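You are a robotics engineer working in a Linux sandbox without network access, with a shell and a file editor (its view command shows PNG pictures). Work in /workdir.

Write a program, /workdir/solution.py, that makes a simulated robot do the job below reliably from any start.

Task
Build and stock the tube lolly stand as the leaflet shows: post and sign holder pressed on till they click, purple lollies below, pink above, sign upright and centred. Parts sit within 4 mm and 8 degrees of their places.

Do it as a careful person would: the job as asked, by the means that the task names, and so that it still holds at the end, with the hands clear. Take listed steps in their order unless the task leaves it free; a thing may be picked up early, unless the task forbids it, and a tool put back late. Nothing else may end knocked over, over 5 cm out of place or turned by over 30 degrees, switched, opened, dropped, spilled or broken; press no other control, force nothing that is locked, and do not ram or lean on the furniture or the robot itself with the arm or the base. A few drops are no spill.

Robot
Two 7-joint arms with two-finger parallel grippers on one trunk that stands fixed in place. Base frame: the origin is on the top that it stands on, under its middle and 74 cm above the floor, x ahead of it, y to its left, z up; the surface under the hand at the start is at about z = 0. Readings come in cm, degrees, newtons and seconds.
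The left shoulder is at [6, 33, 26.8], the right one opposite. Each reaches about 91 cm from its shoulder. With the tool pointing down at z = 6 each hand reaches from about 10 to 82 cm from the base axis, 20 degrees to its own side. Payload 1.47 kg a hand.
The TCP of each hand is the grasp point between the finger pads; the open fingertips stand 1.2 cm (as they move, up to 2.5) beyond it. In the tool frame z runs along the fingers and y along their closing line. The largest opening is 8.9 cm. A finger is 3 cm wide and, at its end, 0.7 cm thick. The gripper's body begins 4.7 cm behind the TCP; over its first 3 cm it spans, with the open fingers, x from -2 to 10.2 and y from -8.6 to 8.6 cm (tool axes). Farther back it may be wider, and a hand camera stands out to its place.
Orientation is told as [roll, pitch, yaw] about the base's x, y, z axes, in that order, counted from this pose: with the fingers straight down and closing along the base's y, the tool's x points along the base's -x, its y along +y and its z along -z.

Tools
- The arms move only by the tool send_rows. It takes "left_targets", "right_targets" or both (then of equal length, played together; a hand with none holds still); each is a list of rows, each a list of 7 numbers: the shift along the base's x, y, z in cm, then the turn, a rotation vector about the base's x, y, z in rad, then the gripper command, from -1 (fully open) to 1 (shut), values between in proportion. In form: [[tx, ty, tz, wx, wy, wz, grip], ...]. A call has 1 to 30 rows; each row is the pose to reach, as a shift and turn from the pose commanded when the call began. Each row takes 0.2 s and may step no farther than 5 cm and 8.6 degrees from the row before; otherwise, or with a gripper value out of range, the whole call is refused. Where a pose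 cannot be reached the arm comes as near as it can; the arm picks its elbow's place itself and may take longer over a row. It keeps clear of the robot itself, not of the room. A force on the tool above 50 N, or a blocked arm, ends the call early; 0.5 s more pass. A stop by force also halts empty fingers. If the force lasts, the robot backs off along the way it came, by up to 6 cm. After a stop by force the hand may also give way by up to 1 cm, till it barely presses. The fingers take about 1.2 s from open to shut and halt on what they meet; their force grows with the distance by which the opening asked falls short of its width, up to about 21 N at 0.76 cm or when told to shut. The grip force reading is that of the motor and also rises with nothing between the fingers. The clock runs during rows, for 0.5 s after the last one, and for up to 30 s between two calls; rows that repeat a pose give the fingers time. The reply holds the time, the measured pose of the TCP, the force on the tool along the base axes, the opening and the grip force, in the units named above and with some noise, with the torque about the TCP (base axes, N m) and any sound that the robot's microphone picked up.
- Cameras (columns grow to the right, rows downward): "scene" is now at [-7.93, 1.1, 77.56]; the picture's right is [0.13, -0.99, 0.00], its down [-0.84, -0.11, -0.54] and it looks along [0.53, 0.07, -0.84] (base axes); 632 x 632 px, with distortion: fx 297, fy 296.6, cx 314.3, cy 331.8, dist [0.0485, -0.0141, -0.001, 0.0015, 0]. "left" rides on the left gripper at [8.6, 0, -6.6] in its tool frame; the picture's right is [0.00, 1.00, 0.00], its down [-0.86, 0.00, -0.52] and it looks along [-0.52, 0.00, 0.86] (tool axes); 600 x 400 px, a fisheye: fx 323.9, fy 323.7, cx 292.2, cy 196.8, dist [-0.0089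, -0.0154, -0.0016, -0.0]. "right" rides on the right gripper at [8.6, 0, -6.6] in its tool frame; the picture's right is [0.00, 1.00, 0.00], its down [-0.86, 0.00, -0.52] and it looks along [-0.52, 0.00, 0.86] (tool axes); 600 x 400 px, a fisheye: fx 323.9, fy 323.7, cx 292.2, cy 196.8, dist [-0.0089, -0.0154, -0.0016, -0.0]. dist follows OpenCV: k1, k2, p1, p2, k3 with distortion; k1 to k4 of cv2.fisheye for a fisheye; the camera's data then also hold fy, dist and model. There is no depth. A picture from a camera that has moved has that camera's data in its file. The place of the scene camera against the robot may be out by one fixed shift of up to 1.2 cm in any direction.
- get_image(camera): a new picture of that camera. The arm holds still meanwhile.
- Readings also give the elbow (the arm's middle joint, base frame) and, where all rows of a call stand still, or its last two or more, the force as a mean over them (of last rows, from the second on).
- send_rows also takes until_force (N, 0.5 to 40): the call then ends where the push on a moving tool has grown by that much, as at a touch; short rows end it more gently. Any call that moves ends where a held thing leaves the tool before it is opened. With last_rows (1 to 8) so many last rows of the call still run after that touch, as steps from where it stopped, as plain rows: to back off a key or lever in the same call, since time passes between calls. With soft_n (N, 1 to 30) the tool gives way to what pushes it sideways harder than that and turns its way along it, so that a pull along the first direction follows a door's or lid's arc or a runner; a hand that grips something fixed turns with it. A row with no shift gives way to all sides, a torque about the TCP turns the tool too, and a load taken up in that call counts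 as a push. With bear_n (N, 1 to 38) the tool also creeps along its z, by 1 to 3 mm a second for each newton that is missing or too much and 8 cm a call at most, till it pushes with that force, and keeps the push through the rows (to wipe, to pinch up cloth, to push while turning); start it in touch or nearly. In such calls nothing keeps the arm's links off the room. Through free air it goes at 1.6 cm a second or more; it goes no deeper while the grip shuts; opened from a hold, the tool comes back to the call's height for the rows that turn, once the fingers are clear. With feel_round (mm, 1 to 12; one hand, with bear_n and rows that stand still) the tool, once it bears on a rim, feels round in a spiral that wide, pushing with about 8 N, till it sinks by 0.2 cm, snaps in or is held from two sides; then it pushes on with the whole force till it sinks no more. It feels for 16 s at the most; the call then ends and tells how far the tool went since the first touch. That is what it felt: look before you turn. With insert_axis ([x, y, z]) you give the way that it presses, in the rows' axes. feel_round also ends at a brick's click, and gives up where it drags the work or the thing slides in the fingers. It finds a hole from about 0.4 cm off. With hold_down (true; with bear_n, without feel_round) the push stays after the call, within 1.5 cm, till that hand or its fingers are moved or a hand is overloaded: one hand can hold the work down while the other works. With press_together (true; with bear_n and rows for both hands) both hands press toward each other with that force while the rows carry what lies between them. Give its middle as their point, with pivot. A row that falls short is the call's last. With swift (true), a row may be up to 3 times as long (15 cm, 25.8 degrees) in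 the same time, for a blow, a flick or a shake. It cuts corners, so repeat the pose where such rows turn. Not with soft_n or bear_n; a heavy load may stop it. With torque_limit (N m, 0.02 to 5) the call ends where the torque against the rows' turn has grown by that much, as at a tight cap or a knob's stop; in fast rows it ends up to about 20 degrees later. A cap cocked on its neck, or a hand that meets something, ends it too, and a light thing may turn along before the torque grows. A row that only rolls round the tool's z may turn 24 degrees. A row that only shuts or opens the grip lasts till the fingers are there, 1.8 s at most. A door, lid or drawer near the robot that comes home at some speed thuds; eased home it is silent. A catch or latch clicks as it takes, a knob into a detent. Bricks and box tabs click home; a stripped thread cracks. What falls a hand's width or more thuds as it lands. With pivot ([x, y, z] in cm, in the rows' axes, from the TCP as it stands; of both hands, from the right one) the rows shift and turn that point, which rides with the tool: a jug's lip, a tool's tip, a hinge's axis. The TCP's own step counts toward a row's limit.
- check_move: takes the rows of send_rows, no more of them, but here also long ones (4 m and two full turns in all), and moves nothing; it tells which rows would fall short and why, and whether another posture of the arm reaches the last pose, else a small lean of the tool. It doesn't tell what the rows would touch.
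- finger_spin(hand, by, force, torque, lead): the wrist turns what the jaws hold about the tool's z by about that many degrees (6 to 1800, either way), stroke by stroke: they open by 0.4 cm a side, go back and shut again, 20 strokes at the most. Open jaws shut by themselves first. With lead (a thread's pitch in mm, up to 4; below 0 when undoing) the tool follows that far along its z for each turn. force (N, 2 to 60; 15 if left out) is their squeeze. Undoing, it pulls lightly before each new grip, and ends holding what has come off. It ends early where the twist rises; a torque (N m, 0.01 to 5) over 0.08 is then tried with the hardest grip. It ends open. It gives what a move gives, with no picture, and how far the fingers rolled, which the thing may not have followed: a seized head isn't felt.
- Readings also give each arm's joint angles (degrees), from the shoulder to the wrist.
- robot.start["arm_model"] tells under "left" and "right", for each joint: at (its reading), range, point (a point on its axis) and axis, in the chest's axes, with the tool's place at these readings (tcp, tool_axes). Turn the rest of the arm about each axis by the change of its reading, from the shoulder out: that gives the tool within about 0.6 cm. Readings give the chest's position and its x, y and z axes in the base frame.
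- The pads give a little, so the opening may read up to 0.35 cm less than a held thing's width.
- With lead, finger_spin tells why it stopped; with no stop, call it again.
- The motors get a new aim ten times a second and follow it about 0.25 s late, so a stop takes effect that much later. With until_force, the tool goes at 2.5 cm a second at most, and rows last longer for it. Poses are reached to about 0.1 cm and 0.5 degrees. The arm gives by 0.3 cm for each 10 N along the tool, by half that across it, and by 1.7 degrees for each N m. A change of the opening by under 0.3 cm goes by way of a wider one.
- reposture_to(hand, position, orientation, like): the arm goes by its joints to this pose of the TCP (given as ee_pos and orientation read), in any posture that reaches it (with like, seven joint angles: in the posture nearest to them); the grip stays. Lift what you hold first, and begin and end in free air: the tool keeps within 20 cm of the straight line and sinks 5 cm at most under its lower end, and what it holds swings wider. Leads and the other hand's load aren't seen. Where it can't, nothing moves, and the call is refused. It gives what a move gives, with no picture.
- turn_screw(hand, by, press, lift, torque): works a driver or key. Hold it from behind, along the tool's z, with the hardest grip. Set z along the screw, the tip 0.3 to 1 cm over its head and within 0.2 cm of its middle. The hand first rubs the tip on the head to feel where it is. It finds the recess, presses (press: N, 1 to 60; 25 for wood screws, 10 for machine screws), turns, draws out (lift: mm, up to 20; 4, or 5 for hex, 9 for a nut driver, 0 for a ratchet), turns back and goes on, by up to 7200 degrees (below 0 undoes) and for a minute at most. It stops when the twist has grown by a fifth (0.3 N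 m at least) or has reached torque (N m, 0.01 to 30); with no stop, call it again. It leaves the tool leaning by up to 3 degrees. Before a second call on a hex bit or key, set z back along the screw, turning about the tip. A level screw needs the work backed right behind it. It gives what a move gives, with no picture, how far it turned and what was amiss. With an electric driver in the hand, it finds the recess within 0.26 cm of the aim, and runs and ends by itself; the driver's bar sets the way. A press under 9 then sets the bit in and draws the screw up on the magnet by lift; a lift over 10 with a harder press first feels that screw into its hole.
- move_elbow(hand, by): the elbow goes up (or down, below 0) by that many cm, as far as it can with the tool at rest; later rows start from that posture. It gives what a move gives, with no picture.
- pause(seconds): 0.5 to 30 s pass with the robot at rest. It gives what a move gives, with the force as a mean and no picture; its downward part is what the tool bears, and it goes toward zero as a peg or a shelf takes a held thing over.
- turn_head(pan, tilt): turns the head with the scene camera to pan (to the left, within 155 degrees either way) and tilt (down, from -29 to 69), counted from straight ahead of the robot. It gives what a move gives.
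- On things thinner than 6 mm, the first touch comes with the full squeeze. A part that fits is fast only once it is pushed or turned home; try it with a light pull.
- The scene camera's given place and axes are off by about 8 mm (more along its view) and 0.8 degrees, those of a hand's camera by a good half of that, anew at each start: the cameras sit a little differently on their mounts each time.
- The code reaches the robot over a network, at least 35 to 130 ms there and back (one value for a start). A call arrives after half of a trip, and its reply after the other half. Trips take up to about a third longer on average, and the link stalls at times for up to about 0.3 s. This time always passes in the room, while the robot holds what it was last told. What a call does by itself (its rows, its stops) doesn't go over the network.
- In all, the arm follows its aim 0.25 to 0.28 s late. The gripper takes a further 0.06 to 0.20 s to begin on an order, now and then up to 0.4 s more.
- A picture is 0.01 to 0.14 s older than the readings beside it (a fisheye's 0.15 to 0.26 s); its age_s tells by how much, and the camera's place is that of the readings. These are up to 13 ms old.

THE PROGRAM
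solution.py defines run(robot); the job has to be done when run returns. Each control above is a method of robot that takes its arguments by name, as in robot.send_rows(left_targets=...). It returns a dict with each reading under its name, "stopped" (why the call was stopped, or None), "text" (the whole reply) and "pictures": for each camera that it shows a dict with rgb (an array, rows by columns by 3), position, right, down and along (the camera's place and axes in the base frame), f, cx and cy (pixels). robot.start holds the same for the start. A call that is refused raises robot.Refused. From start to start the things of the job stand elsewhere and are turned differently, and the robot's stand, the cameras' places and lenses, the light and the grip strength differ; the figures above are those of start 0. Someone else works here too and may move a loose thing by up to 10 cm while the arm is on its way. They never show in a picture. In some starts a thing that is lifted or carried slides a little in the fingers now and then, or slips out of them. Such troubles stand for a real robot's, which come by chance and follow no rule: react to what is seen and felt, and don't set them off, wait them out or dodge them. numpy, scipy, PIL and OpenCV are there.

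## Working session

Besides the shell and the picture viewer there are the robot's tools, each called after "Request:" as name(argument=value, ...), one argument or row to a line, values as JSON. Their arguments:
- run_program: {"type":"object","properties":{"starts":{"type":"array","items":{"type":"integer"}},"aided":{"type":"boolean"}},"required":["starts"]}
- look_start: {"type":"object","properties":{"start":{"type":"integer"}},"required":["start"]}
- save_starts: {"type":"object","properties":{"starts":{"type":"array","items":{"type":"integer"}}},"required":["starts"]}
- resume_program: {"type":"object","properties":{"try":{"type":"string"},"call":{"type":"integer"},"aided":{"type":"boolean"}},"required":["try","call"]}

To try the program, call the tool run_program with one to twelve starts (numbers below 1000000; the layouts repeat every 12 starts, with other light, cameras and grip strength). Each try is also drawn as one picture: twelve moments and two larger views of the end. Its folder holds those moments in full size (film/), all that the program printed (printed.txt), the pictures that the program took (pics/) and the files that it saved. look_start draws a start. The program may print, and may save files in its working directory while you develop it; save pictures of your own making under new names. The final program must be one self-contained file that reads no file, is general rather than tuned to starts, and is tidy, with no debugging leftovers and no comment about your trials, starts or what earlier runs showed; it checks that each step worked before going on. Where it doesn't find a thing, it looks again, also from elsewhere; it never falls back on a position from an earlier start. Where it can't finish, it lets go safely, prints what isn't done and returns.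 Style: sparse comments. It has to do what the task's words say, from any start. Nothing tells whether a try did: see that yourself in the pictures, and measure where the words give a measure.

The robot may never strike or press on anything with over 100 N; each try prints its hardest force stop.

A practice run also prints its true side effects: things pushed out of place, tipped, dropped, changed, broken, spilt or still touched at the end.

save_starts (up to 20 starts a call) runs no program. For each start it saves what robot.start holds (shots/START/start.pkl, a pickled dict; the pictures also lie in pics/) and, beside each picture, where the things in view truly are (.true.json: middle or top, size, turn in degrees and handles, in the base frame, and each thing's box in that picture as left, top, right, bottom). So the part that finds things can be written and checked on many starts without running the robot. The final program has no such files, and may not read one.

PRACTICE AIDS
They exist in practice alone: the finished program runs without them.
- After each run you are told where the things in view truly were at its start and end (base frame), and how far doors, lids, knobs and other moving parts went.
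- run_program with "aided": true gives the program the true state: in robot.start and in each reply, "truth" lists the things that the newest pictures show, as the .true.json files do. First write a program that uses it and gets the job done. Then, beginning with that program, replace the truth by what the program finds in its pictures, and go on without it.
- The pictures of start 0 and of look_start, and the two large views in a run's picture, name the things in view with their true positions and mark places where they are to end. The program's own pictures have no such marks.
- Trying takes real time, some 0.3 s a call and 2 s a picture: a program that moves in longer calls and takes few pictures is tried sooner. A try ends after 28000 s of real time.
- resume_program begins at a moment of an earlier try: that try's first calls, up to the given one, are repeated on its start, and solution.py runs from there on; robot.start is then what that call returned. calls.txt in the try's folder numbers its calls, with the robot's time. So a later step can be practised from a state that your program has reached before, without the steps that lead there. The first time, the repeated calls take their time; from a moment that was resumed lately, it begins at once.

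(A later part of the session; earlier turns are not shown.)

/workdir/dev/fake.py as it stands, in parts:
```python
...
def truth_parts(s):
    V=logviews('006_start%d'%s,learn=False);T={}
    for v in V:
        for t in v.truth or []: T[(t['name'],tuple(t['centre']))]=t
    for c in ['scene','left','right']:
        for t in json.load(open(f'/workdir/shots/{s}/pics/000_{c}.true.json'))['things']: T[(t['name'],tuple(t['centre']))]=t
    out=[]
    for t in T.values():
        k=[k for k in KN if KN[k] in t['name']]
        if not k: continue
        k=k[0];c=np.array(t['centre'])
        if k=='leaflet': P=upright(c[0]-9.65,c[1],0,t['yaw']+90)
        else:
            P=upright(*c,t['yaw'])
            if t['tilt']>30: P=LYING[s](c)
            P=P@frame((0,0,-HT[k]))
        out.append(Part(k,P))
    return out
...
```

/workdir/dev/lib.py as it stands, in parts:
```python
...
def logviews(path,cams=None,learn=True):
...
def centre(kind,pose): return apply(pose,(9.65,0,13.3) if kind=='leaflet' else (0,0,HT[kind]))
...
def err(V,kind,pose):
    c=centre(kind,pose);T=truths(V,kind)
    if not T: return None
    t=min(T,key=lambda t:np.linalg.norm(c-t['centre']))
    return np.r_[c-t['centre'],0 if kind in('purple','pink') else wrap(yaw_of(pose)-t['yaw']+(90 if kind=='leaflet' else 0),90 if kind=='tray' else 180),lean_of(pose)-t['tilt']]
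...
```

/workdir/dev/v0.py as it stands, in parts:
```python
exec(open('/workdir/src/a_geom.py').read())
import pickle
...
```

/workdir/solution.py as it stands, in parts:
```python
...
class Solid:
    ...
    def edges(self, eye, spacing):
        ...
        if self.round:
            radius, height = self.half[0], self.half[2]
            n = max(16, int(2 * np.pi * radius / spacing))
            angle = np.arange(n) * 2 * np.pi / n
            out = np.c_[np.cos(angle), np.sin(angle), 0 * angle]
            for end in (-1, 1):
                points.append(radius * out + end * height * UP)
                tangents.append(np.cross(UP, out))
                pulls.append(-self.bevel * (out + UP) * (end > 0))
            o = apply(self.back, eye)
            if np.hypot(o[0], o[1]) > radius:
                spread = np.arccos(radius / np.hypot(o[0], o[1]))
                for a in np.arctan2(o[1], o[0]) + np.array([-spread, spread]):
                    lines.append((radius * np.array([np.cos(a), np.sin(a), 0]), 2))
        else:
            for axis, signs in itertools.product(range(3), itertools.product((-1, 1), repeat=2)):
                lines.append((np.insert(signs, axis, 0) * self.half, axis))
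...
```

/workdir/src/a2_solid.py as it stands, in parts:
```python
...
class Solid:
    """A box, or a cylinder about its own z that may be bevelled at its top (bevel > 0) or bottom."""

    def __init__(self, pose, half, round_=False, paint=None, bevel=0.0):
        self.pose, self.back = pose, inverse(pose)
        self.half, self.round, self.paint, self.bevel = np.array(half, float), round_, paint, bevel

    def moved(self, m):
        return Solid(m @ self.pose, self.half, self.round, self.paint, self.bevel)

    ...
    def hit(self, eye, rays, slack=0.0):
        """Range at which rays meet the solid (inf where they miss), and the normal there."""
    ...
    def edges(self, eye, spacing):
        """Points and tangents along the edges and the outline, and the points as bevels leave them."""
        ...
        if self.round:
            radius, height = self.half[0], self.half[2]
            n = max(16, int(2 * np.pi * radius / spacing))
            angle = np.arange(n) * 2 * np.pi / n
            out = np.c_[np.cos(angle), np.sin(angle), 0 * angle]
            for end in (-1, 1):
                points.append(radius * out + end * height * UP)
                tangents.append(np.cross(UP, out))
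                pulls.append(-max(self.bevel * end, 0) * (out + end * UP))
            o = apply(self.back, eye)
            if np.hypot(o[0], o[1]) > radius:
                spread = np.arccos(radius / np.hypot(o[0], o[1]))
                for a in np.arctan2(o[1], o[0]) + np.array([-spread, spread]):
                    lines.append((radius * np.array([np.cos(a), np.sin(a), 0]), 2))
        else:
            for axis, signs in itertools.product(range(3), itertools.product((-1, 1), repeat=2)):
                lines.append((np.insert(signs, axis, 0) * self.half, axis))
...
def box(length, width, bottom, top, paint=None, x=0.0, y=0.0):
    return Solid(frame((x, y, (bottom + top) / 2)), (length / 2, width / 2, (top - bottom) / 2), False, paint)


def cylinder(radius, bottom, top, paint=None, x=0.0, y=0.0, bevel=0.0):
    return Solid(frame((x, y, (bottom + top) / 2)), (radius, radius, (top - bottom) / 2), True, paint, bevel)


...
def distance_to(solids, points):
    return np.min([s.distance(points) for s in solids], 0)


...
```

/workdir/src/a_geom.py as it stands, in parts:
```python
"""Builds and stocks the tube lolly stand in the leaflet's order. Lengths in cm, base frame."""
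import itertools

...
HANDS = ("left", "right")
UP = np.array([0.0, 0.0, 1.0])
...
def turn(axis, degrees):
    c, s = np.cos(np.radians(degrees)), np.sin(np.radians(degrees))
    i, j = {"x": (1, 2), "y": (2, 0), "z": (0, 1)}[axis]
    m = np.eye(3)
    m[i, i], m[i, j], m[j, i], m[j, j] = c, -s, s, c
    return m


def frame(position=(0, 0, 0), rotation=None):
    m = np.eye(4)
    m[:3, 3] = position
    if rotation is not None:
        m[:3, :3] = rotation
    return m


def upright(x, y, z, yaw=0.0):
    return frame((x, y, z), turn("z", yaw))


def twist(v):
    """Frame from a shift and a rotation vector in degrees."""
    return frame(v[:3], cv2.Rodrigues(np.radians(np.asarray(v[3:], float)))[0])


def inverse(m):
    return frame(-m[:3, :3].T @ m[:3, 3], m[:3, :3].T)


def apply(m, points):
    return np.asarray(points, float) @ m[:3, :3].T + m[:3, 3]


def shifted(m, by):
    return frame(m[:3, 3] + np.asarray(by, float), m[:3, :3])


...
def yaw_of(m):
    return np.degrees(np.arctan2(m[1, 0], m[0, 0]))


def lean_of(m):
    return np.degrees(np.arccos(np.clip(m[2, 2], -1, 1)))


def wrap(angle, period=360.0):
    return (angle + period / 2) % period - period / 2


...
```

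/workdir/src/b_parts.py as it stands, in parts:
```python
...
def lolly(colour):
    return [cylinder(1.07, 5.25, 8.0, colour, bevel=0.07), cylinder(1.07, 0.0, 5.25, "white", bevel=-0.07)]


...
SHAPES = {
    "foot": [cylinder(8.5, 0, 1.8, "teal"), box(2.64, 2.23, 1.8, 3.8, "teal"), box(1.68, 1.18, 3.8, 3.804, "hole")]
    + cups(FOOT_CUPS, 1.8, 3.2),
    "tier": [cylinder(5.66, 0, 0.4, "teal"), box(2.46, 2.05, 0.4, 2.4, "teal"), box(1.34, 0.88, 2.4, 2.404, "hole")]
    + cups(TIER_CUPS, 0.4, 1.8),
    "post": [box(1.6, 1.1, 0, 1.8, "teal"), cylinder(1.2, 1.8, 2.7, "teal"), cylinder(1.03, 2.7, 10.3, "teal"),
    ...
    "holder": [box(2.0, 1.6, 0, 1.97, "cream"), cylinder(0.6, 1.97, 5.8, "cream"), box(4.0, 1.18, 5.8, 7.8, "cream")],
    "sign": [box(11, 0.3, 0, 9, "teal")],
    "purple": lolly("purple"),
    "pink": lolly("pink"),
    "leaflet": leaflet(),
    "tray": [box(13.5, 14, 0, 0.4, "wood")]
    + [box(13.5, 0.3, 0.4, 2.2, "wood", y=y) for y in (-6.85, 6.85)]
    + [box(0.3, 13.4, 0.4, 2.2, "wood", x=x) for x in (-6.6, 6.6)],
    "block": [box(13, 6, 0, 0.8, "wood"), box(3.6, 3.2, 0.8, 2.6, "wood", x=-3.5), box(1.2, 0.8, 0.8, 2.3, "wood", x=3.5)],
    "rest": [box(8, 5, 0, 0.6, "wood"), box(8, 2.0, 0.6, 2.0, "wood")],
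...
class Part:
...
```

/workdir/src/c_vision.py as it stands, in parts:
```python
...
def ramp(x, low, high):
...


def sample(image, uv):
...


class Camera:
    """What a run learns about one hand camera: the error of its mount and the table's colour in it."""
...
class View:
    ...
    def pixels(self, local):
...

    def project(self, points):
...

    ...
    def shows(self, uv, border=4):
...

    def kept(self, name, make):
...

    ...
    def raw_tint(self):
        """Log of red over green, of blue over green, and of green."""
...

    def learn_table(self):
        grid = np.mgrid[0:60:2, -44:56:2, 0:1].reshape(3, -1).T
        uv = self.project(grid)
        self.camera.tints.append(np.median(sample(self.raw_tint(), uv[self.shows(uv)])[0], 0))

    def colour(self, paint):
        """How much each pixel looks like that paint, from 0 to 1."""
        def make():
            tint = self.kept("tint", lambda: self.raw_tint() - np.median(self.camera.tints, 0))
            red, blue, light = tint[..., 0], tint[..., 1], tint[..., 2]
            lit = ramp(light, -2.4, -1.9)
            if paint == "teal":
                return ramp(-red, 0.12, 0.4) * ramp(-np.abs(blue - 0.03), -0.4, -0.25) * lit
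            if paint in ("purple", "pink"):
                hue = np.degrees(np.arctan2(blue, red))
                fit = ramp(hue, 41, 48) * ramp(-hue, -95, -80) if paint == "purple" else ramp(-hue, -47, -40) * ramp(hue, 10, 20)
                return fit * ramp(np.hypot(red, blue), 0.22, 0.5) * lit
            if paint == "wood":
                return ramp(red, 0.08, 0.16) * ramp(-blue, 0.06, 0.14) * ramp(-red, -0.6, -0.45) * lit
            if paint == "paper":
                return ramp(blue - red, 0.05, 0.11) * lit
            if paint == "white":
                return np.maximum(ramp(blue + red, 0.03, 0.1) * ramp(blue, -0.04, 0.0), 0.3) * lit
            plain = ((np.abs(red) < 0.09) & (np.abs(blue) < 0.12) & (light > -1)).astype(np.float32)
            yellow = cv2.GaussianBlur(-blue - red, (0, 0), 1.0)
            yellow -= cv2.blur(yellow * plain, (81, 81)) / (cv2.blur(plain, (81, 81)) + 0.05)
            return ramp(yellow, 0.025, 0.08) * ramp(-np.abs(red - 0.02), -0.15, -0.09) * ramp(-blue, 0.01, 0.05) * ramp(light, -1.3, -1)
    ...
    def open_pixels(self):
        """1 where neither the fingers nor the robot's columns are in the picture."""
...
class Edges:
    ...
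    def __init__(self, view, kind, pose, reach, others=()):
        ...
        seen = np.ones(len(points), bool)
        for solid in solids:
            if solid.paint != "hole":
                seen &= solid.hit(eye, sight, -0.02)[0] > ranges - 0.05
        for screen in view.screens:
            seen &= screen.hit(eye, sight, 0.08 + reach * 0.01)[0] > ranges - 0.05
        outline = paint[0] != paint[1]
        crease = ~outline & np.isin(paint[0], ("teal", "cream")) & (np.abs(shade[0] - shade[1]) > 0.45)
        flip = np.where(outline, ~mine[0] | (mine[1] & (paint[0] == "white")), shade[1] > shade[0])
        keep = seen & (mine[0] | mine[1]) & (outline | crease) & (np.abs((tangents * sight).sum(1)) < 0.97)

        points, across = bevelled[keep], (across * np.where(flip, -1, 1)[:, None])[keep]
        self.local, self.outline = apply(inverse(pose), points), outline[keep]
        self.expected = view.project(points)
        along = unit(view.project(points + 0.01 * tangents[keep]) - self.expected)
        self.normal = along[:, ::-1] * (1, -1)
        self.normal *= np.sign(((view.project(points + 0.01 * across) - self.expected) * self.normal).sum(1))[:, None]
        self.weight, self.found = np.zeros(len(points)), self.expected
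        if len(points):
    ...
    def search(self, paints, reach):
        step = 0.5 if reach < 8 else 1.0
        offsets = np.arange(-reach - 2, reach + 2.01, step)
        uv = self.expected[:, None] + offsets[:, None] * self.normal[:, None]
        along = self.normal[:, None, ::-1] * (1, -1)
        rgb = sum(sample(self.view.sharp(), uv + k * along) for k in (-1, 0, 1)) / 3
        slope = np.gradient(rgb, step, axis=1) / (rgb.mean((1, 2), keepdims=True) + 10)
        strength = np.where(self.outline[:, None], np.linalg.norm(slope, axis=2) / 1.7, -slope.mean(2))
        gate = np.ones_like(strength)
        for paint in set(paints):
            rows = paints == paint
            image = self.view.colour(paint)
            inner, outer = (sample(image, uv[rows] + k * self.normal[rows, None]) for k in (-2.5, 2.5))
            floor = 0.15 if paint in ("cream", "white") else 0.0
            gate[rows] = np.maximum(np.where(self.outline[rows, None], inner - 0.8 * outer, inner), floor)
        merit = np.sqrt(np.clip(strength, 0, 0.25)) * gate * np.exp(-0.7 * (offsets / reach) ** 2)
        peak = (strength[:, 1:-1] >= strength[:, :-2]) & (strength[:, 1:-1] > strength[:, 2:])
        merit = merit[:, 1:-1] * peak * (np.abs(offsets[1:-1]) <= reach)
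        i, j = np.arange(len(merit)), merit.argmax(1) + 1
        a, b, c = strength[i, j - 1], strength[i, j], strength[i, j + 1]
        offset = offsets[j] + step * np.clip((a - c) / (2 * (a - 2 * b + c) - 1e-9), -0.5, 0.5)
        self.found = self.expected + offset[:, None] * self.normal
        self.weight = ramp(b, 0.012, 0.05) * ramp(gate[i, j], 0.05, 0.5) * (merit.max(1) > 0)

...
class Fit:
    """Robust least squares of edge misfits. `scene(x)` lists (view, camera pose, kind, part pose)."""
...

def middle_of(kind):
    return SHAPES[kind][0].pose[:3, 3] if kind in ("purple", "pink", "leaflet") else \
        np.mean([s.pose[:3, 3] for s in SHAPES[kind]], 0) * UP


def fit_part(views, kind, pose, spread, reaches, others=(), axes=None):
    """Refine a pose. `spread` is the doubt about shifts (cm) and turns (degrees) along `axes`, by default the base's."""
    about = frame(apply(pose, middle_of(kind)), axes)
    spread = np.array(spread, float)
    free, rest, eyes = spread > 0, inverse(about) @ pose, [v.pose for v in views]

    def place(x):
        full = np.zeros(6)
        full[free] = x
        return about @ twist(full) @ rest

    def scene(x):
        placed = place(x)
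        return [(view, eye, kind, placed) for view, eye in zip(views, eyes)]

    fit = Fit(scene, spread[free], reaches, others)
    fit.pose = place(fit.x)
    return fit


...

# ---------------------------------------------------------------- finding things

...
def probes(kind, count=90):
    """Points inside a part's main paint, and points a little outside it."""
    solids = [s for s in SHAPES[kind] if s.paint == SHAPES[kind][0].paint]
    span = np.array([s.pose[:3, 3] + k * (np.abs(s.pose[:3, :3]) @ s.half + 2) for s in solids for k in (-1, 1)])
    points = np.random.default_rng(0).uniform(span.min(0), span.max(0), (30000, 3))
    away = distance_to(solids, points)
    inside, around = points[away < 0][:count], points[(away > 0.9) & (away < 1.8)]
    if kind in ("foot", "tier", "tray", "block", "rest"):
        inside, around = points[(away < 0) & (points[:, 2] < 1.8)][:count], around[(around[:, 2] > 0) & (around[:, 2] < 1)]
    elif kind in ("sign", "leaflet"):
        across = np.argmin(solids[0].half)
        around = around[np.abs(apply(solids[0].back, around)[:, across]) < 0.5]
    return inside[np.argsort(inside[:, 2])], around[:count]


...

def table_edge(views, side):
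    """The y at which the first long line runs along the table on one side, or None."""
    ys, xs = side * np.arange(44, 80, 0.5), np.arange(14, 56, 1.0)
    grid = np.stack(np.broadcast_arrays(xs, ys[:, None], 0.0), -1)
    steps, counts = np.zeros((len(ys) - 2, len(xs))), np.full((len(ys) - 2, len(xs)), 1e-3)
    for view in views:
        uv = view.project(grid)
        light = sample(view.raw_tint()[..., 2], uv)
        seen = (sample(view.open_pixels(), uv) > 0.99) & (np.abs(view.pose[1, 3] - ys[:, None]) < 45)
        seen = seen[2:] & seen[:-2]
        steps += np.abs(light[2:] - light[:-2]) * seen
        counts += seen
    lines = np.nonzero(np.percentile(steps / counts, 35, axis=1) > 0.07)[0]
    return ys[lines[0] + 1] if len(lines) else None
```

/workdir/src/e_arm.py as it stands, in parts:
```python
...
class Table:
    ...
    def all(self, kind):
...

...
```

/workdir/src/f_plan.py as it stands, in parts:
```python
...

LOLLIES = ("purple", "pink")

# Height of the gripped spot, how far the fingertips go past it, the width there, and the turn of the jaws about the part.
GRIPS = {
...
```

View /workdir/pics/a.png

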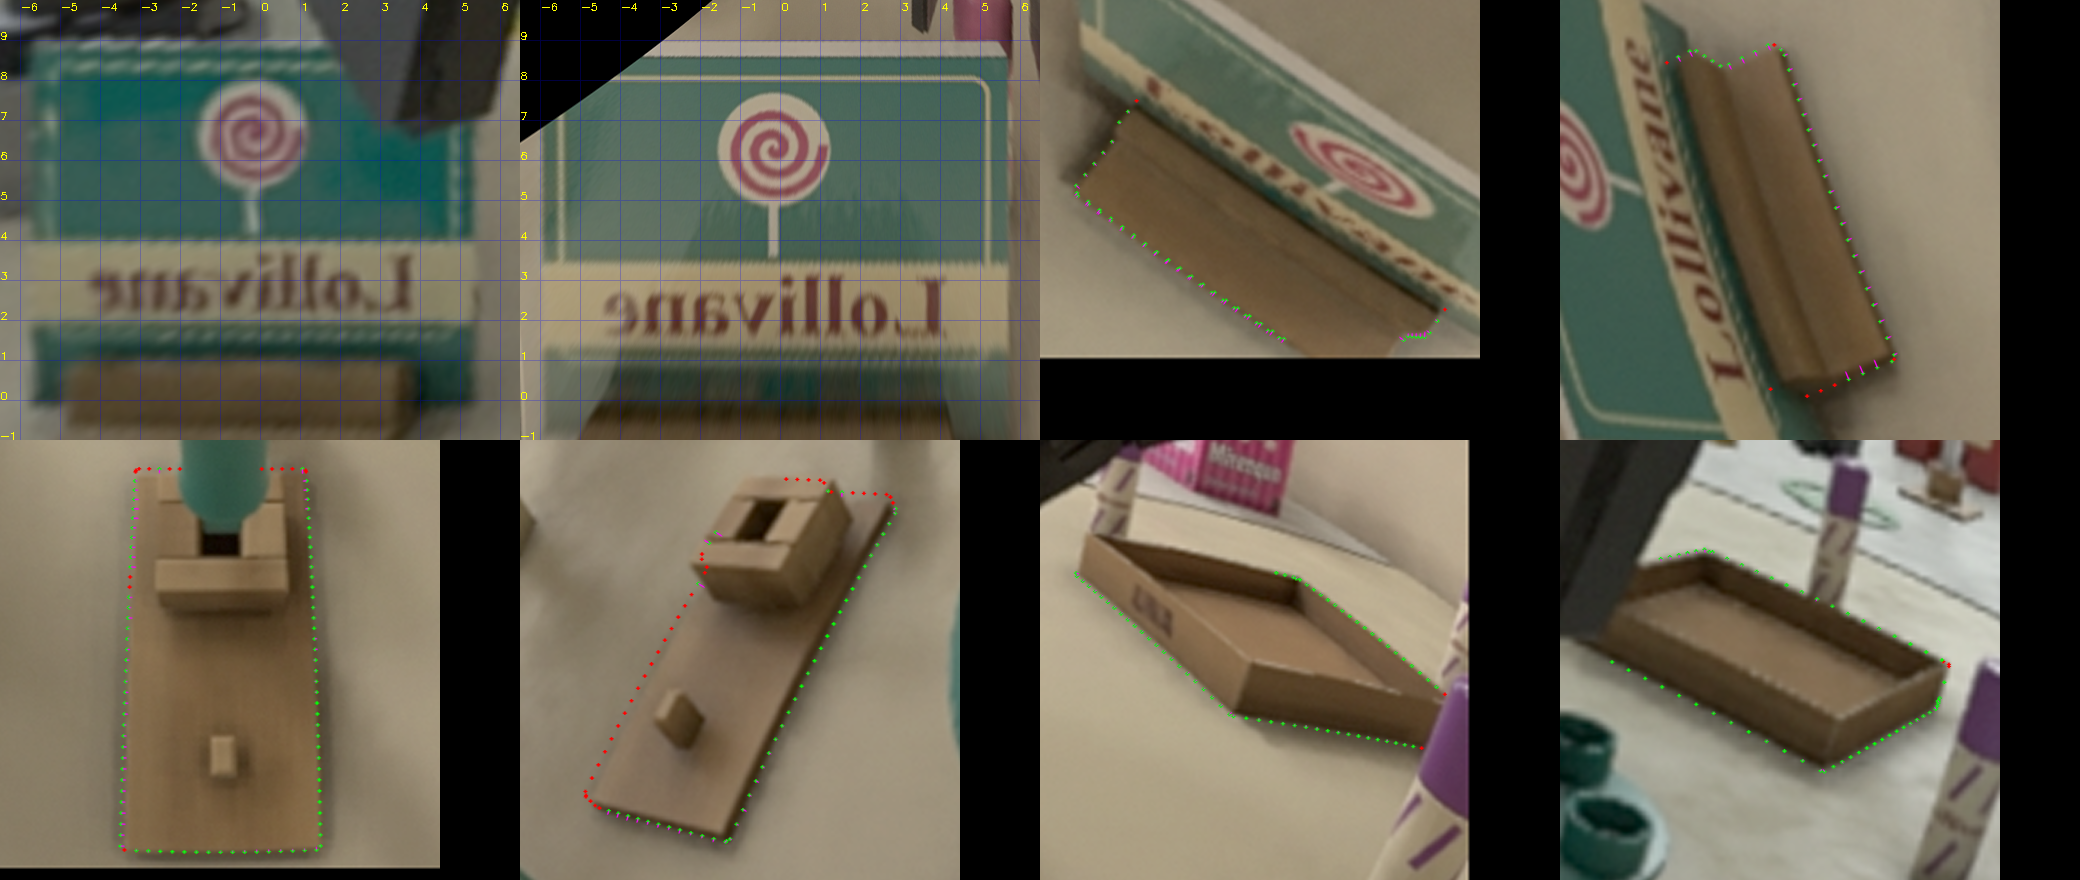

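```bash
cd /workdir && python3 - <<'EOF'
p='/workdir/src/b_parts.py';s=open(p).read()
s=s.replace("""    "sign": [box(11, 0.3, 0, 9, "teal")],
""","""    "sign": [box(11, 0.004, *span, "teal", y=y) for span in ((4.02, 9), (0, 2.0)) for y in (-0.15, 0.15)] + [box(11, 0.296, 0, 9)],
""")
s=s.replace("""cylinder(1.07, 0.0, 5.25, "white", bevel=-0.07)]""","""cylinder(1.07, 0.0, 5.25)]""")
s=s.replace("box(3.6, 3.2, 0.8, 2.6","box(3.7, 3.3, 0.8, 2.6")
s=s.replace("""[box(13.5, 14, 0, 0.4, "wood")]
    + [box(13.5, 0.3, 0.4, 2.2, "wood", y=y) for y in (-6.85, 6.85)]
    + [box(0.3, 13.4, 0.4, 2.2, "wood", x=x) for x in (-6.6, 6.6)],""","""[box(13.75, 13.75, 0, 0.4, "wood")]
    + [box(13.75, 0.4, 0.4, 2.2, "wood", y=6.68).moved(upright(0, 0, 0, yaw)) for yaw in (0, 90, 180, 270)],""")
open(p,'w').write(s)
p='/workdir/src/a2_solid.py';s=open(p).read()
s=s.replace("pulls.append(-max(self.bevel * end, 0) * (out + end * UP))","pulls.append(-self.bevel * (out + UP) * (end > 0))")
s=s.replace('"""A box, or a cylinder about its own z that may be bevelled at its top (bevel > 0) or bottom."""','"""A box, or a cylinder about its own z whose top may be bevelled."""')
open(p,'w').write(s)
p='/workdir/src/c_vision.py';s=open(p).read()
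s=s.replace("""            if paint == "white":
                return np.maximum(ramp(blue + red, 0.03, 0.1) * ramp(blue, -0.04, 0.0), 0.3) * lit
""","""            if paint == "wrapper":
                return ramp(blue + red, 0.03, 0.2) * ramp(blue, -0.04, 0.0) * lit
""")
s=s.replace("""        flip = np.where(outline, ~mine[0] | (mine[1] & (paint[0] == "white")), shade[1] > shade[0])
        keep = seen & (mine[0] | mine[1]) & (outline | crease) & (np.abs((tangents * sight).sum(1)) < 0.97)
""","""        mine = [m & (p != "") for m, p in zip(mine, paint)]
        flip = np.where(outline, ~mine[0], shade[1] > shade[0])
        keep = seen & (mine[0] | mine[1]) & (outline | crease) & (np.abs((tangents * sight).sum(1)) < 0.97)
""")
s=s.replace("""floor = 0.15 if paint in ("cream", "white") else 0.0""","""floor = 0.15 * (paint == "cream")""")
i=s.index("# ---------------------------------------------------------------- finding things");j=s.index("def table_edge")
s=s[:i]+s[j:]
open(p,'w').write(s)
EOF
cat > src/c_zsearch.py <<'EOF'


# ---------------------------------------------------------------- finding things

LOLLIES = ("purple", "pink")
STOCK = {"foot": 1, "tier": 1, "post": 1, "sign": 1, "leaflet": 1, "tray": 2, "block": 1, "rest": 1,
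         "purple": 4, "pink": 4, "holder": 1}
FIXTURES = ("leaflet", "tray", "block", "rest")


def silhouette(view, solids, grow=2):
    mask = np.zeros(view.size[::-1], np.uint8)
    for solid in solids:
        uv = view.project(solid.edges(view.pose[:3, 3], 2.5)[0])
        if view.shows(uv, -30).any():
            cv2.fillConvexPoly(mask, cv2.convexHull(np.round(uv).astype(np.int32)), 1)
    return cv2.dilate(mask, np.ones((2 * grow + 1,) * 2, np.uint8))


@functools.cache
def probes(kind, count=90):
    """Points inside a part's main paint, and points a little outside it."""
    solids = [s for s in SHAPES[kind] if s.paint == SHAPES[kind][0].paint]
    if kind == "sign":
        solids = [box(11, 0.3, 4, 9), box(11, 0.3, 0, 2)]
    span = np.array([s.pose[:3, 3] + k * (np.abs(s.pose[:3, :3]) @ s.half + 2) for s in solids for k in (-1, 1)])
    points = np.random.default_rng(0).uniform(span.min(0), span.max(0), (30000, 3))
    away = distance_to(solids, points)
    inside, around = points[away < 0][:count], points[(away > 0.9) & (away < 1.8)]
    if kind in ("foot", "tier", "tray", "block", "rest"):
        inside, around = points[(away < 0) & (points[:, 2] < 1.8)][:count], around[(around[:, 2] > 0) & (around[:, 2] < 1)]
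    elif kind in ("sign", "leaflet"):
        around = around[np.abs(apply(solids[0].back, around)[:, np.argmin(solids[0].half)]) < 0.5]
    return inside[np.argsort(inside[:, 2])], around[:count]


def rests(kind, fallen):
    """The ways a part may stand, or lie when it has fallen."""
    def turned(poses, period, step):
        return [upright(0, 0, 0, yaw) @ pose for pose in poses for yaw in range(0, period, step)]

    def lying(height, roll=0, slope=0):
        return frame((0, 0, height), turn("y", 90 - slope) @ turn("z", roll))

    if kind == "holder":
        return turned([frame((0, 0, 0.3))], 180, 20) + turned(
            [lying(0.8, 90, -2), lying(1.6, 90, -8), lying(0.8, 90, 15), lying(2.6, 90), lying(1.0, 0, 9), lying(2.0)], 360, 12)
    if kind in LOLLIES:
        return turned([lying(z, 0, slope) for z, slope in ((1.1, 0), (1.3, 15), (3.6, -20), (2.9, 0))], 360, 15) if fallen \
            else [frame((0, 0, z)) for z in (0.2, 1.8)]
    if kind == "post":
        return turned([lying(z, 0, slope) for z, slope in ((1.2, 0), (0.8, 10), (3.2, -10), (3, 0), (1, 25), (6, -22))], 360, 8) \
            if fallen else [frame((0, 0, 0.8))]
    if kind == "sign":
        leaning = [frame((0, 0, z), turn("x", lean)) for z, lean in ((0.2, 90), (2.2, 90), (0.2, 75), (2.4, 104), (0.2, 55), (0.2, 35))]
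        return turned(leaning, 360, 8) if fallen else turned([frame((0, 0, 0.6))], 180, 6)
    if kind == "tier" and fallen:
        return turned([frame((0, 0, 5.7 * np.sin(np.radians(lean))), turn("y", lean)) for lean in (12, 25, 45)], 360, 20) \
            + [frame((0, 0, 2.2)), frame((0, 0, 2.4), turn("y", 180))]
    if kind == "leaflet":
        return [upright(0, 0, 0, yaw) for yaw in range(-15, 16, 3)]
    return turned([np.eye(4)], {"tray": 90, "block": 360, "rest": 180}.get(kind, 1), 10)


def floor_under(point, solids):
    """Height of what a thing at this point stands on."""
    start = point + 0.5 * UP
    drops = [s.hit(start, -UP[None])[0][0] for s in solids]
    return max([0.0] + [start[2] - d for d in drops if d > 0])


def fit_standing(views, kind, pose, others, doubt=0.5, reaches=(8, 4, 2)):
    pose = upright(*pose[:2, 3], floor_under(pose[:3, 3], others), yaw_of(pose))
    return fit_part(views, kind, pose, (doubt, doubt, 0, 0, 0, 0 if kind in LOLLIES else 14 * doubt), reaches, others)


def fit_loose(views, kind, pose, others, doubt=0.5, reaches=(9, 5, 3, 2)):
    spread = doubt * np.array([1, 1, 1, 16, 16, 0 if kind in LOLLIES else 16])
    return fit_part(views, kind, pose, spread, reaches, others, pose[:3, :3])


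def best_spin(fitter, views, kind, pose, others):
    """Fit a part whose turn about its own axis is not known."""
    def best(start, yaws, reaches):
        return max((fitter(views, kind, start @ upright(0, 0, 0, yaw), others, 0.4, reaches) for yaw in yaws), key=lambda f: f.agreeing)

    if kind == "post":
        return best(fitter(views, kind, pose, others).pose, range(0, 180, 30), (3, 2))
    if kind in ("foot", "tier"):
        plate = fitter(views, kind + " plate", pose, others).pose
        return best(best(plate, range(0, 90, 10), (5, 2)).pose, (0, 90), (2,))
    return fitter(views, kind, pose, others)


def wrapper_seen(views, pose):
    """How well the views show a lolly's printed wrapper where the pose puts it."""
    points = apply(pose, [(x, 0.5 * y, z) for z in np.arange(0.8, 4.3, 0.4) for x in (-0.4, 0.4) for y in (-1, 0, 1)])
    return np.mean([sample(v.colour("wrapper"), v.project(points)).mean() for v in views])


class Search:
    """Finds parts by the share of the views that see their paint in each half-centimetre cell."""

    CELL = 0.5

    def __init__(self, views, low, high):
        self.views, self.corner = views, np.r_[low, 0.25]
        self.size = (*np.ceil((np.asarray(high) - low) / self.CELL).astype(int), 32)
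        cells = np.indices(self.size, np.float32).reshape(3, self.size[0], -1).transpose(1, 2, 0)
        cells = cells * np.float32(self.CELL) + self.corner.astype(np.float32)
        self.maps = []
        for view in views:
            back = inverse(view.pose).astype(np.float32)
            self.maps.append(np.round(view.pixels(cells @ back[:3, :3].T + back[:3, 3])).astype(np.int16))

    def share(self, paint, known):
        """Pixels that known things of that paint account for have no vote."""
        total = np.zeros((*self.maps[0].shape[:2], 2), np.float32)
        for view, uv in zip(self.views, self.maps):
            spare = 1 - silhouette(view, [s for s in known if s.paint == paint])
            beside_fingers = ramp(view.tint()[..., 2], -1.6, -1.2) * (paint not in ("paper", "cream"))
            vote = view.colour(paint) * np.maximum(view.open_pixels(), beside_fingers) * spare
            ballots = np.dstack([vote, np.maximum(vote, view.open_pixels() * np.maximum(spare, 0.15))])
            total += cv2.remap(ballots.astype(np.float32), uv, None, cv2.INTER_NEAREST)
        return (total[..., 0] / (total[..., 1] + 0.7)).reshape(self.size)

    def guesses(self, kind, share, poses, most):
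        """Each pose, slid over the table, is scored by its paint inside less its paint around."""
        inside, around = probes(kind)
        anchor = inside[np.linalg.norm(inside - inside.mean(0) - 0.3 * UP, axis=1).argmin()]
        seeds_at = [np.argwhere(share[:, :, level] > 0.2) for level in range(self.size[2])]
        found = []
        for pose in poses:
            origin = apply(pose, anchor)
            seeds = seeds_at[int(np.clip(round((origin[2] - self.corner[2]) / self.CELL), 0, self.size[2] - 1))]
            score = np.zeros(len(seeds))
            for points, sign in ((inside, 1), (around, -1)):
                cells = np.round((apply(pose, points) - (*origin[:2], self.corner[2])) / self.CELL).astype(int)
                cells = cells[(cells[:, 2] >= 0) & (cells[:, 2] < self.size[2])]
                i, j = (np.clip(seeds[:, None, k] + cells[:, k], 0, self.size[k] - 1) for k in (0, 1))
                score += sign * share[i, j, cells[:, 2]].sum(1) / max(len(cells), 1)
            for k in np.argsort(-score)[:3 if len(poses) > 20 else 100]:
                if score[k] > 0.1:
                    found.append((score[k], shifted(pose, (*(seeds[k] * self.CELL + self.corner[:2] - origin[:2]), 0))))
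        found = sorted(found, key=lambda f: -f[0])[:600]
        if kind in LOLLIES and len(poses) > 20:
            found = sorted(((s + wrapper_seen(self.views_of(kind, p), p) - 0.2, p) for s, p in found[:100] if self.views_of(kind, p)),
                           key=lambda f: -f[0])
        chosen = []
        for score, pose in found:
            if score > 0.6 * found[0][0] and len(chosen) < most and all(differ(kind, pose, other, 1.2, 20) for _, other in chosen):
                chosen.append((score, pose))
        return chosen

    def views_of(self, kind, pose):
        return views_of(self.views, apply(pose, middle_of(kind)), 5)

    def find(self, kind, known):
        """The fit that best accounts for paint that the known things leave over, or None."""
        share, fits = self.share(SHAPES[kind][0].paint, known), []
        for fallen in (False, True) if kind in ("tier", "post", "sign", *LOLLIES) else (False,):
            for score, pose in self.guesses(kind, share, rests(kind, fallen), 8 if fallen or kind == "holder" else 2):
                views = self.views_of(kind, pose)
                if len(views) > 1:
                    fit = best_spin(fit_standing if lean_of(pose) < 1 else fit_loose, views, kind, pose, known)
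                    fit.merit = fit.support + 0.5 * score
                    fits.append(fit)
                    print_debug(kind, fallen, score, fit)
            if any(f.support > 0.5 for f in fits):
                break
        return max((f for f in fits if f.support > (0.1 if kind in FIXTURES else 0.25)), key=lambda f: f.merit, default=None)


def differ(kind, a, b, distance, degrees):
    """Whether two poses of a part are apart by more than that, its symmetry aside."""
    turned = a[:3, :3].T @ b[:3, :3]
    spin = 0 if kind in LOLLIES else abs(wrap(yaw_of(turned), 180))
    return np.linalg.norm(apply(a, middle_of(kind)) - apply(b, middle_of(kind))) > distance or max(lean_of(turned), spin) > degrees


def calibrate(views, parts, reaches, others=()):
    """Fit the cameras' mounts together with the places of parts that stand flat."""
    cameras = list(dict.fromkeys(v.camera for v in views))
    mounts = [c.mount for c in cameras]
    pairs = [(v, i) for i, part in enumerate(parts) for c in cameras
             for v in views_of([v for v in views if v.camera is c], part.pose[:3, 3], 9)]

    def unpack(x):
        return ({c: m @ twist(x[6 * i:6 * i + 6]) for i, (c, m) in enumerate(zip(cameras, mounts))},
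                [p.pose @ upright(a, b, 0, yaw) for p, (a, b, yaw) in zip(parts, x[6 * len(cameras):].reshape(-1, 3))])

    def scene(x):
        mount, poses = unpack(x)
        return [(v, v.told @ mount[v.camera], parts[i].kind, poses[i]) for v, i in pairs]

    def adopt(x):
        for camera, mount in unpack(x)[0].items():
            camera.mount = mount

    fit = Fit(scene, [0.4, 0.4, 0.4, 0.6, 0.6, 0.6] * len(cameras) + [1, 1, 5] * len(parts), reaches, others, adopt)
    adopt(fit.x)
    for part, pose in zip(parts, unpack(fit.x)[1]):
        part.pose = pose
    return fit
EOF
python3 - <<'EOF'
p='/workdir/src/c_vision.py';s=open(p).read()
s=s.replace("""            tint = self.kept("tint", lambda: self.raw_tint() - np.median(self.camera.tints, 0))
            red, blue, light = tint[..., 0], tint[..., 1], tint[..., 2]
""","""            red, blue, light = self.tint().transpose(2, 0, 1)
""").replace("""    def learn_table(self):""","""    def tint(self):
        return self.raw_tint() - np.median(self.camera.tints, 0).astype(np.float32)

    def learn_table(self):""")
old=s[s.index("def middle_of"):s.index("def fit_part")]
s=s.replace(old,'''def middle_of(kind):
    """The middle of what is seen best of a part."""
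    return np.mean([s.pose[:3, 3] for s in SHAPES[kind] if s.paint], 0)


''')
open(p,'w').write(s)
p='/workdir/src/f_plan.py';s=open(p).read()
s=s.replace('LOLLIES = ("purple", "pink")\n\n','');open(p,'w').write(s)
p='/workdir/src/a_geom.py';s=open(p).read()
s=s.replace('import itertools','import functools\nimport itertools');open(p,'w').write(s)
EOF
cat > /tmp/t9.py <<'EOF'
exec(open('/workdir/dev/lib.py').read())
import sys
DBG=os.environ.get('DBG','').split(',')
def print_debug(kind,fallen,score,fit):
    if kind in DBG: print('      ',kind,fallen,'%.2f %.2f'%(score,fit.support),fit.count,centre(kind,fit.pose),round(lean_of(fit.pose)),round(yaw_of(fit.pose)))
for s in map(int,sys.argv[1:]):
    cams={h:Camera() for h in HANDS};V=logviews('006_start%d'%s,cams);t=time.time()
    lo,hi=(-10,table_edge(V,-1)),(70,table_edge(V,1))
    S=Search(V,lo,hi);P=[]
    for k in ('foot','tier'):
        P.append(Part(k+' plate',S.guesses(k,S.share('teal',[x for p in P for x in p.solids()]),rests(k,False),1)[0][1]))
    calibrate(V,P,(14,8,4));S=Search(V,lo,hi);P=[];out=[];t1=time.time()
    for k,n in STOCK.items():
        for i in range(n):
            f=S.find(k,[x for p in P for x in p.solids()])
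            if f is None: out.append('%s MISSING'%k);continue
            P.append(Part(k,f.pose));e=err(V,k,f.pose)
            bad=e is None or np.abs(e[:3]).max()>.25 or np.abs(e[3:]).max()>4
            out.append('%s %.2f%s'%(k[:4],f.support,' %s'%(e if e is not None else centre(k,f.pose)) if bad else ''))
    print(s,'t %.0f %.0f'%(t1-t,time.time()-t1),'; '.join(out))
    pickle.dump(({h:c.mount for h,c in cams.items()},[(p.kind,p.pose) for p in P]),open('/tmp/cal%d.pkl'%s,'wb'))
EOF
(python3 /tmp/t9.py 0 1 2 3 4 5 > /tmp/o1 2>&1 &  python3 /tmp/t9.py 6 7 8 9 10 11 >/tmp/o2 2>&1; wait); cat /tmp/o1 /tmp/o2
```

```text
0 t 5 54 foot 0.67; tier 0.63; post 0.40 [-0.02 -0.01 -0.85 59.9   0.  ]; sign 0.46 [-0.3  -0.16 -0.6  -0.02  0.  ]; leaf 0.72 [ 0.85 -0.07  0.    0.31  0.  ]; tray 0.55; tray 0.50; bloc 0.57; rest 0.30 [1.36 0.56 0.   0.3  0.  ]; purp 0.91; purp 0.86; purp 0.78; purp 0.78; pink 0.89; pink 0.91; pink 0.89; pink 0.86; hold 0.60
1 t 7 57 foot 0.64; tier 0.63; post 0.37 [ 0.12 -0.04 -0.85 58.23  0.  ]; sign MISSING; leaf 0.70 [ 0.73  0.12  0.   -0.38  0.  ]; tray 0.62; tray 0.47; bloc 0.57; rest 0.40 [ 0.28 -0.05  0.   -0.42  0.  ]; purp 0.91; purp 0.89; purp 0.90; purp 0.83; pink 0.89; pink 0.79; pink 0.79; pink 0.68; hold 0.55
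2 t 5 41 foot 0.60; tier 0.59; post 0.33 [-0.04  0.11 -0.85 34.8   0.  ]; sign MISSING; leaf 0.74 [ 0.61  0.19  0.   -0.51  0.  ]; tray 0.58; tray 0.55 [0.18 0.55 0.   0.01 0.  ]; bloc 0.53; rest 0.17 [1.23 0.05 0.   9.46 0.  ]; purp 0.82; purp 0.92; purp 0.84; purp 0.70; pink 0.72; pink 0.71; pink 0.72; pink 0.67; hold 0.41
3 t 5 58 foot 0.63; tier 0.65; post 0.36 [ 0.02 -0.05 -0.85 -4.06  0.  ]; sign 0.42 [-0.64 -0.07 -0.6   0.43  0.  ]; leaf 0.65 [0.63 0.03 0.   0.19 0.  ]; tray 0.62; tray 0.59; bloc 0.54; rest 0.30 [ 1.19  0.64  0.   -0.84  0.  ]; purp 0.84; purp 0.92; purp 0.85; purp 0.81; pink 0.74; pink 0.79; pink 0.81; pink 0.73; hold 0.44
4 t 5 51 foot 0.63; tier 0.56; post 0.36 [ -0.01  -0.12  -0.85 -83.36   0.  ]; sign MISSING; leaf 0.79 [0.46 0.07 0.   0.15 0.  ]; tray 0.60; tray 0.52; bloc 0.50; rest 0.46; purp 0.88; purp 0.84; purp 0.87; purp 0.83; pink 0.84; pink 0.85; pink 0.82; pink 0.82; hold 0.44
5 t 7 67 foot 0.70; tier 0.66; post 0.37 [-0.04 -0.08 -0.85 47.86  0.  ]; sign 0.46 [-0.47 -0.12 -0.6   0.87  0.  ]; leaf 0.70 [ 0.56 -0.23  0.   -0.5   0.  ]; tray 0.64; tray 0.57; bloc 0.59; rest 0.73; purp 0.89; purp 0.91; purp 0.89; purp 0.92; pink 0.90; pink 0.91; pink 0.87; pink 0.89; hold 0.44
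6 t 5 62 foot 0.69; tier 0.65; post 0.40 [ 0.07 -0.03 -0.85  8.34  0.  ]; sign 0.49 [-0.26 -0.13 -0.6   0.15  0.  ]; leaf 0.78 [0.78 0.07 0.   0.41 0.  ]; tray 0.64; tray 0.60; bloc 0.62; rest 0.34 [ 0.62  0.23  0.   -7.21  0.  ]; purp 0.87; purp 0.90; purp 0.88; purp 0.90; pink 0.90; pink 0.90; pink 0.93; pink 0.87; hold 0.54
7 t 7 48 foot 0.64; tier 0.59; post 0.37 [ -0.01   0.01  -0.85 -87.45   0.  ]; sign 0.45 [-0.53 -0.07 -0.6   0.07  0.  ]; leaf 0.31 [ 0.39  1.04  0.   -0.75  0.  ]; tray 0.59; tray 0.43; bloc 0.53; rest 0.26 [  0.83  -0.08   0.   -10.95   0.  ]; purp 0.87; purp 0.88; purp 0.94; purp 0.80; pink 0.84; pink 0.84; pink 0.87; pink 0.79; hold 0.50 [ -0.01  -0.01  -0.06 -16.81   0.13]
8 t 5 50 foot 0.64; tier 0.60; post 0.42 [-0.13 -0.07 -0.85 33.97  0.  ]; sign 0.54 [-0.52  0.02 -0.6  -0.28  0.  ]; leaf 0.46 [ 0.83  0.1   0.   -1.6   0.  ]; tray 0.56; tray 0.57; bloc 0.54; rest 0.35 [ 13.23 -14.05   1.  ]; purp 0.90; purp 0.90; purp 0.96; purp 0.89; pink 0.90; pink 0.90; pink 0.86; pink 0.89; hold 0.38
9 t 5 40 foot 0.68; tier 0.65; post 0.41 [-0.25 -0.1  -0.85 56.71  0.  ]; sign 0.52 [-0.59 -0.14 -0.6  -0.24  0.  ]; leaf 0.67 [ 0.61 -0.04  0.   -0.14  0.  ]; tray 0.57; tray 0.60; bloc 0.54; rest 0.28 [ 0.88  0.1   0.   14.8   0.  ]; purp 0.90; purp 0.84; purp 0.88; purp 0.87; pink 0.83; pink 0.87; pink 0.92; pink 0.83; hold 0.43
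10 t 5 52 foot 0.68; tier 0.63; post 0.43 [ 0.01 -0.1  -0.85 17.83  0.  ]; sign MISSING; leaf 0.64 [ 0.74 -0.01  0.   -0.22  0.  ]; tray 0.61; tray 0.59; bloc 0.55; rest 0.27 [ 0.4   0.03  0.   -5.45  0.  ]; purp 0.90; purp 0.90; purp 0.87; purp 0.87; pink 0.85; pink 0.82; pink 0.79; pink 0.77; hold 0.54
11 t 6 64 foot 0.68; tier 0.67; post 0.41 [-0.01  0.01 -0.85 -6.75  0.  ]; sign MISSING; leaflet MISSING; tray 0.64; tray 0.59; bloc 0.59; rest 0.43; purp 0.91; purp 0.90; purp 0.91; purp 0.86; pink 0.80; pink 0.92; pink 0.87; pink 0.77; hold 0.45
```

```bash
cd /workdir && python3 - <<'EOF'
p='/workdir/src/c_zsearch.py';s=open(p).read()
s=s.replace("""    pose = upright(*pose[:2, 3], floor_under(pose[:3, 3], others), yaw_of(pose))
""","""    pose = upright(*pose[:2, 3], pose[2, 3] if kind in ("post", "sign") else floor_under(pose[:3, 3], others), yaw_of(pose))
""")
s=s.replace(', "block": 1, "rest": 1,\n         "purple"',', "block": 1, "purple"').replace('if any(f.support > 0.5 for f in fits)','if any(f.support > 0.45 for f in fits)')
s=s.replace('("foot", "tier", "tray", "block", "rest")','("foot", "tier", "tray", "block")').replace('"block": 360, "rest": 180}','"block": 360}')
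open(p,'w').write(s)
p='/tmp/t9.py';s=open(p).read()
s=s.replace("            bad=e is","            if k=='sign': P.append(Part('rest',shifted(f.pose,(0,0,-.6))))\n            bad=e is").replace("np.abs(e[:3]).max()>.25","np.abs(e[:3]).max()>(1.2 if k=='leaflet' else .25)")
open(p,'w').write(s)
EOF
DBG=post,sign,leaflet python3 -m cProfile -s cumtime /tmp/t9.py 1 11 | cut -c1-150 | head -60
```

```text
       post False 0.62 0.54 515 [20.44 10.17  8.15] 0 91
       sign False 0.36 0.15 790 [50.33  2.26  5.1 ] 0 83
       sign False 0.34 0.10 784 [50.2   4.61  5.1 ] 0 116
       sign True 0.32 0.10 1140 [49.01  1.92  2.8 ] 37 89
       sign True 0.31 0.11 1074 [48.72  2.09  4.08] 38 80
       sign True 0.30 0.09 1151 [49.84  1.58  3.01] 39 100
       sign True 0.30 0.16 1040 [53.57  3.21  1.56] 81 -52
       sign True 0.30 0.15 477 [51.29  3.33  3.19] 36 -106
       sign True 0.30 0.09 1092 [48.98  1.78  4.04] 35 85
       sign True 0.29 0.11 1151 [49.06  4.16  3.58] 48 107
       sign True 0.29 0.10 1204 [48.74  2.22  2.77] 39 84
       leaflet False 0.77 0.70 573 [58.53 14.22 13.3 ] 0 -1
       leaflet False 0.69 0.70 573 [58.53 14.21 13.3 ] 0 -1
1 t 7 56 foot 0.64; tier 0.63; post 0.54 [ 0.14 -0.03 -0.05 -5.59  0.  ]; sign MISSING; leaf 0.70; tray 0.62; tray 0.47; bloc 0.58; purp 0.91; purp 0.
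       post False 0.61 0.59 520 [16.22  9.11  8.15] 0 84
       sign False 0.37 0.12 878 [ 51.75 -12.71   5.1 ] 0 89
       sign False 0.37 0.15 837 [51.   -8.56  5.1 ] 0 97
       sign True 0.35 0.10 1157 [ 50.63 -12.61   1.98] 55 102
       sign True 0.34 0.14 885 [ 53.48 -10.47   2.42] 51 -49
       sign True 0.34 0.18 1044 [ 54.22 -11.39   1.3 ] 67 -59
       sign True 0.33 0.12 1210 [ 51.07 -12.36   1.41] 47 101
       sign True 0.33 0.18 385 [ 51.74 -10.6    4.36] 38 -119
       sign True 0.33 0.16 825 [ 53.93 -11.18   2.05] 48 -53
       sign True 0.33 0.12 868 [51.8  -9.72  2.65] 22 124
       sign True 0.32 0.08 983 [ 52.47 -13.12   2.66] 35 115
11 t 8 55 foot 0.68; tier 0.67; post 0.59 [  0.02   0.01  -0.05 -11.83   0.  ]; sign MISSING; leaflet MISSING; tray 0.64; tray 0.59; bloc 0.59; purp 0
         14446547 function calls (14421184 primitive calls) in 126.969 seconds

   Ordered by: cumulative time

   ncalls  tottime  percall  cumtime  percall filename:lineno(function)
    386/1    0.019    0.000  127.126  127.126 {built-in method builtins.exec}
        1    0.018    0.018  127.125  127.125 t9.py:1(<module>)
       34    0.017    0.000  110.572    3.252 c_zsearch.py:157(find)
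      189    0.570    0.003   86.336    0.457 c_vision.py:195(__init__)
       87    0.002    0.000   85.110    0.978 c_zsearch.py:81(best_spin)
      187    0.013    0.000   84.575    0.452 c_vision.py:229(fit_part)
     2453    3.115    0.001   82.322    0.034 c_vision.py:121(__init__)
      163    0.008    0.000   65.875    0.404 c_zsearch.py:71(fit_standing)
   132296   26.582    0.000   43.418    0.000 a2_solid.py:26(hit)
21217/10761    0.046    0.000   37.861    0.004 {built-in method builtins.max}
       18    0.000    0.000   37.786    2.099 c_zsearch.py:83(best)
      118    0.001    0.000   37.782    0.320 c_zsearch.py:84(<genexpr>)
    15710    4.997    0.000   20.172    0.001 a2_solid.py:45(edges)
       24    0.001    0.000   19.221    0.801 c_zsearch.py:76(fit_loose)
       38    3.644    0.096   18.736    0.493 c_zsearch.py:115(share)
   663381   14.106    0.000   14.106    0.000 {method 'reduce' of 'numpy.ufunc' objects}
     4906    1.535    0.000   12.820    0.003 a2_solid.py:94(first_hit)
        4    2.145    0.536    8.423    2.106 c_zsearch.py:105(__init__)
       40    5.015    0.125    8.353    0.209 c_zsearch.py:126(guesses)
    28896    6.248    0.000    8.243    0.000 c_vision.py:40(pixels)
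     2451    2.223    0.001    7.818    0.003 c_vision.py:163(search)
    13699    7.340    0.001    7.340    0.001 {remap}
    59300    1.900    0.000    5.559    0.000 a2_solid.py:18(distance)
   208195    0.390    0.000    5.543    0.000 {method 'max' of 'numpy.ndarray' objects}
   160247    2.399    0.000    5.449    0.000 _linalg.py:2623(norm)
   208195    0.206    0.000    5.153    0.000 _methods.py:41(_amax)
    86499    1.646    0.000    5.013    0.000 a_geom.py:17(unit)
12886/12730    0.024    0.000    4.781    0.000 c_vision.py:59(kept)
   132310    0.212    0.000    4.477    0.000 {method 'min' of 'numpy.ndarray' objects}
```

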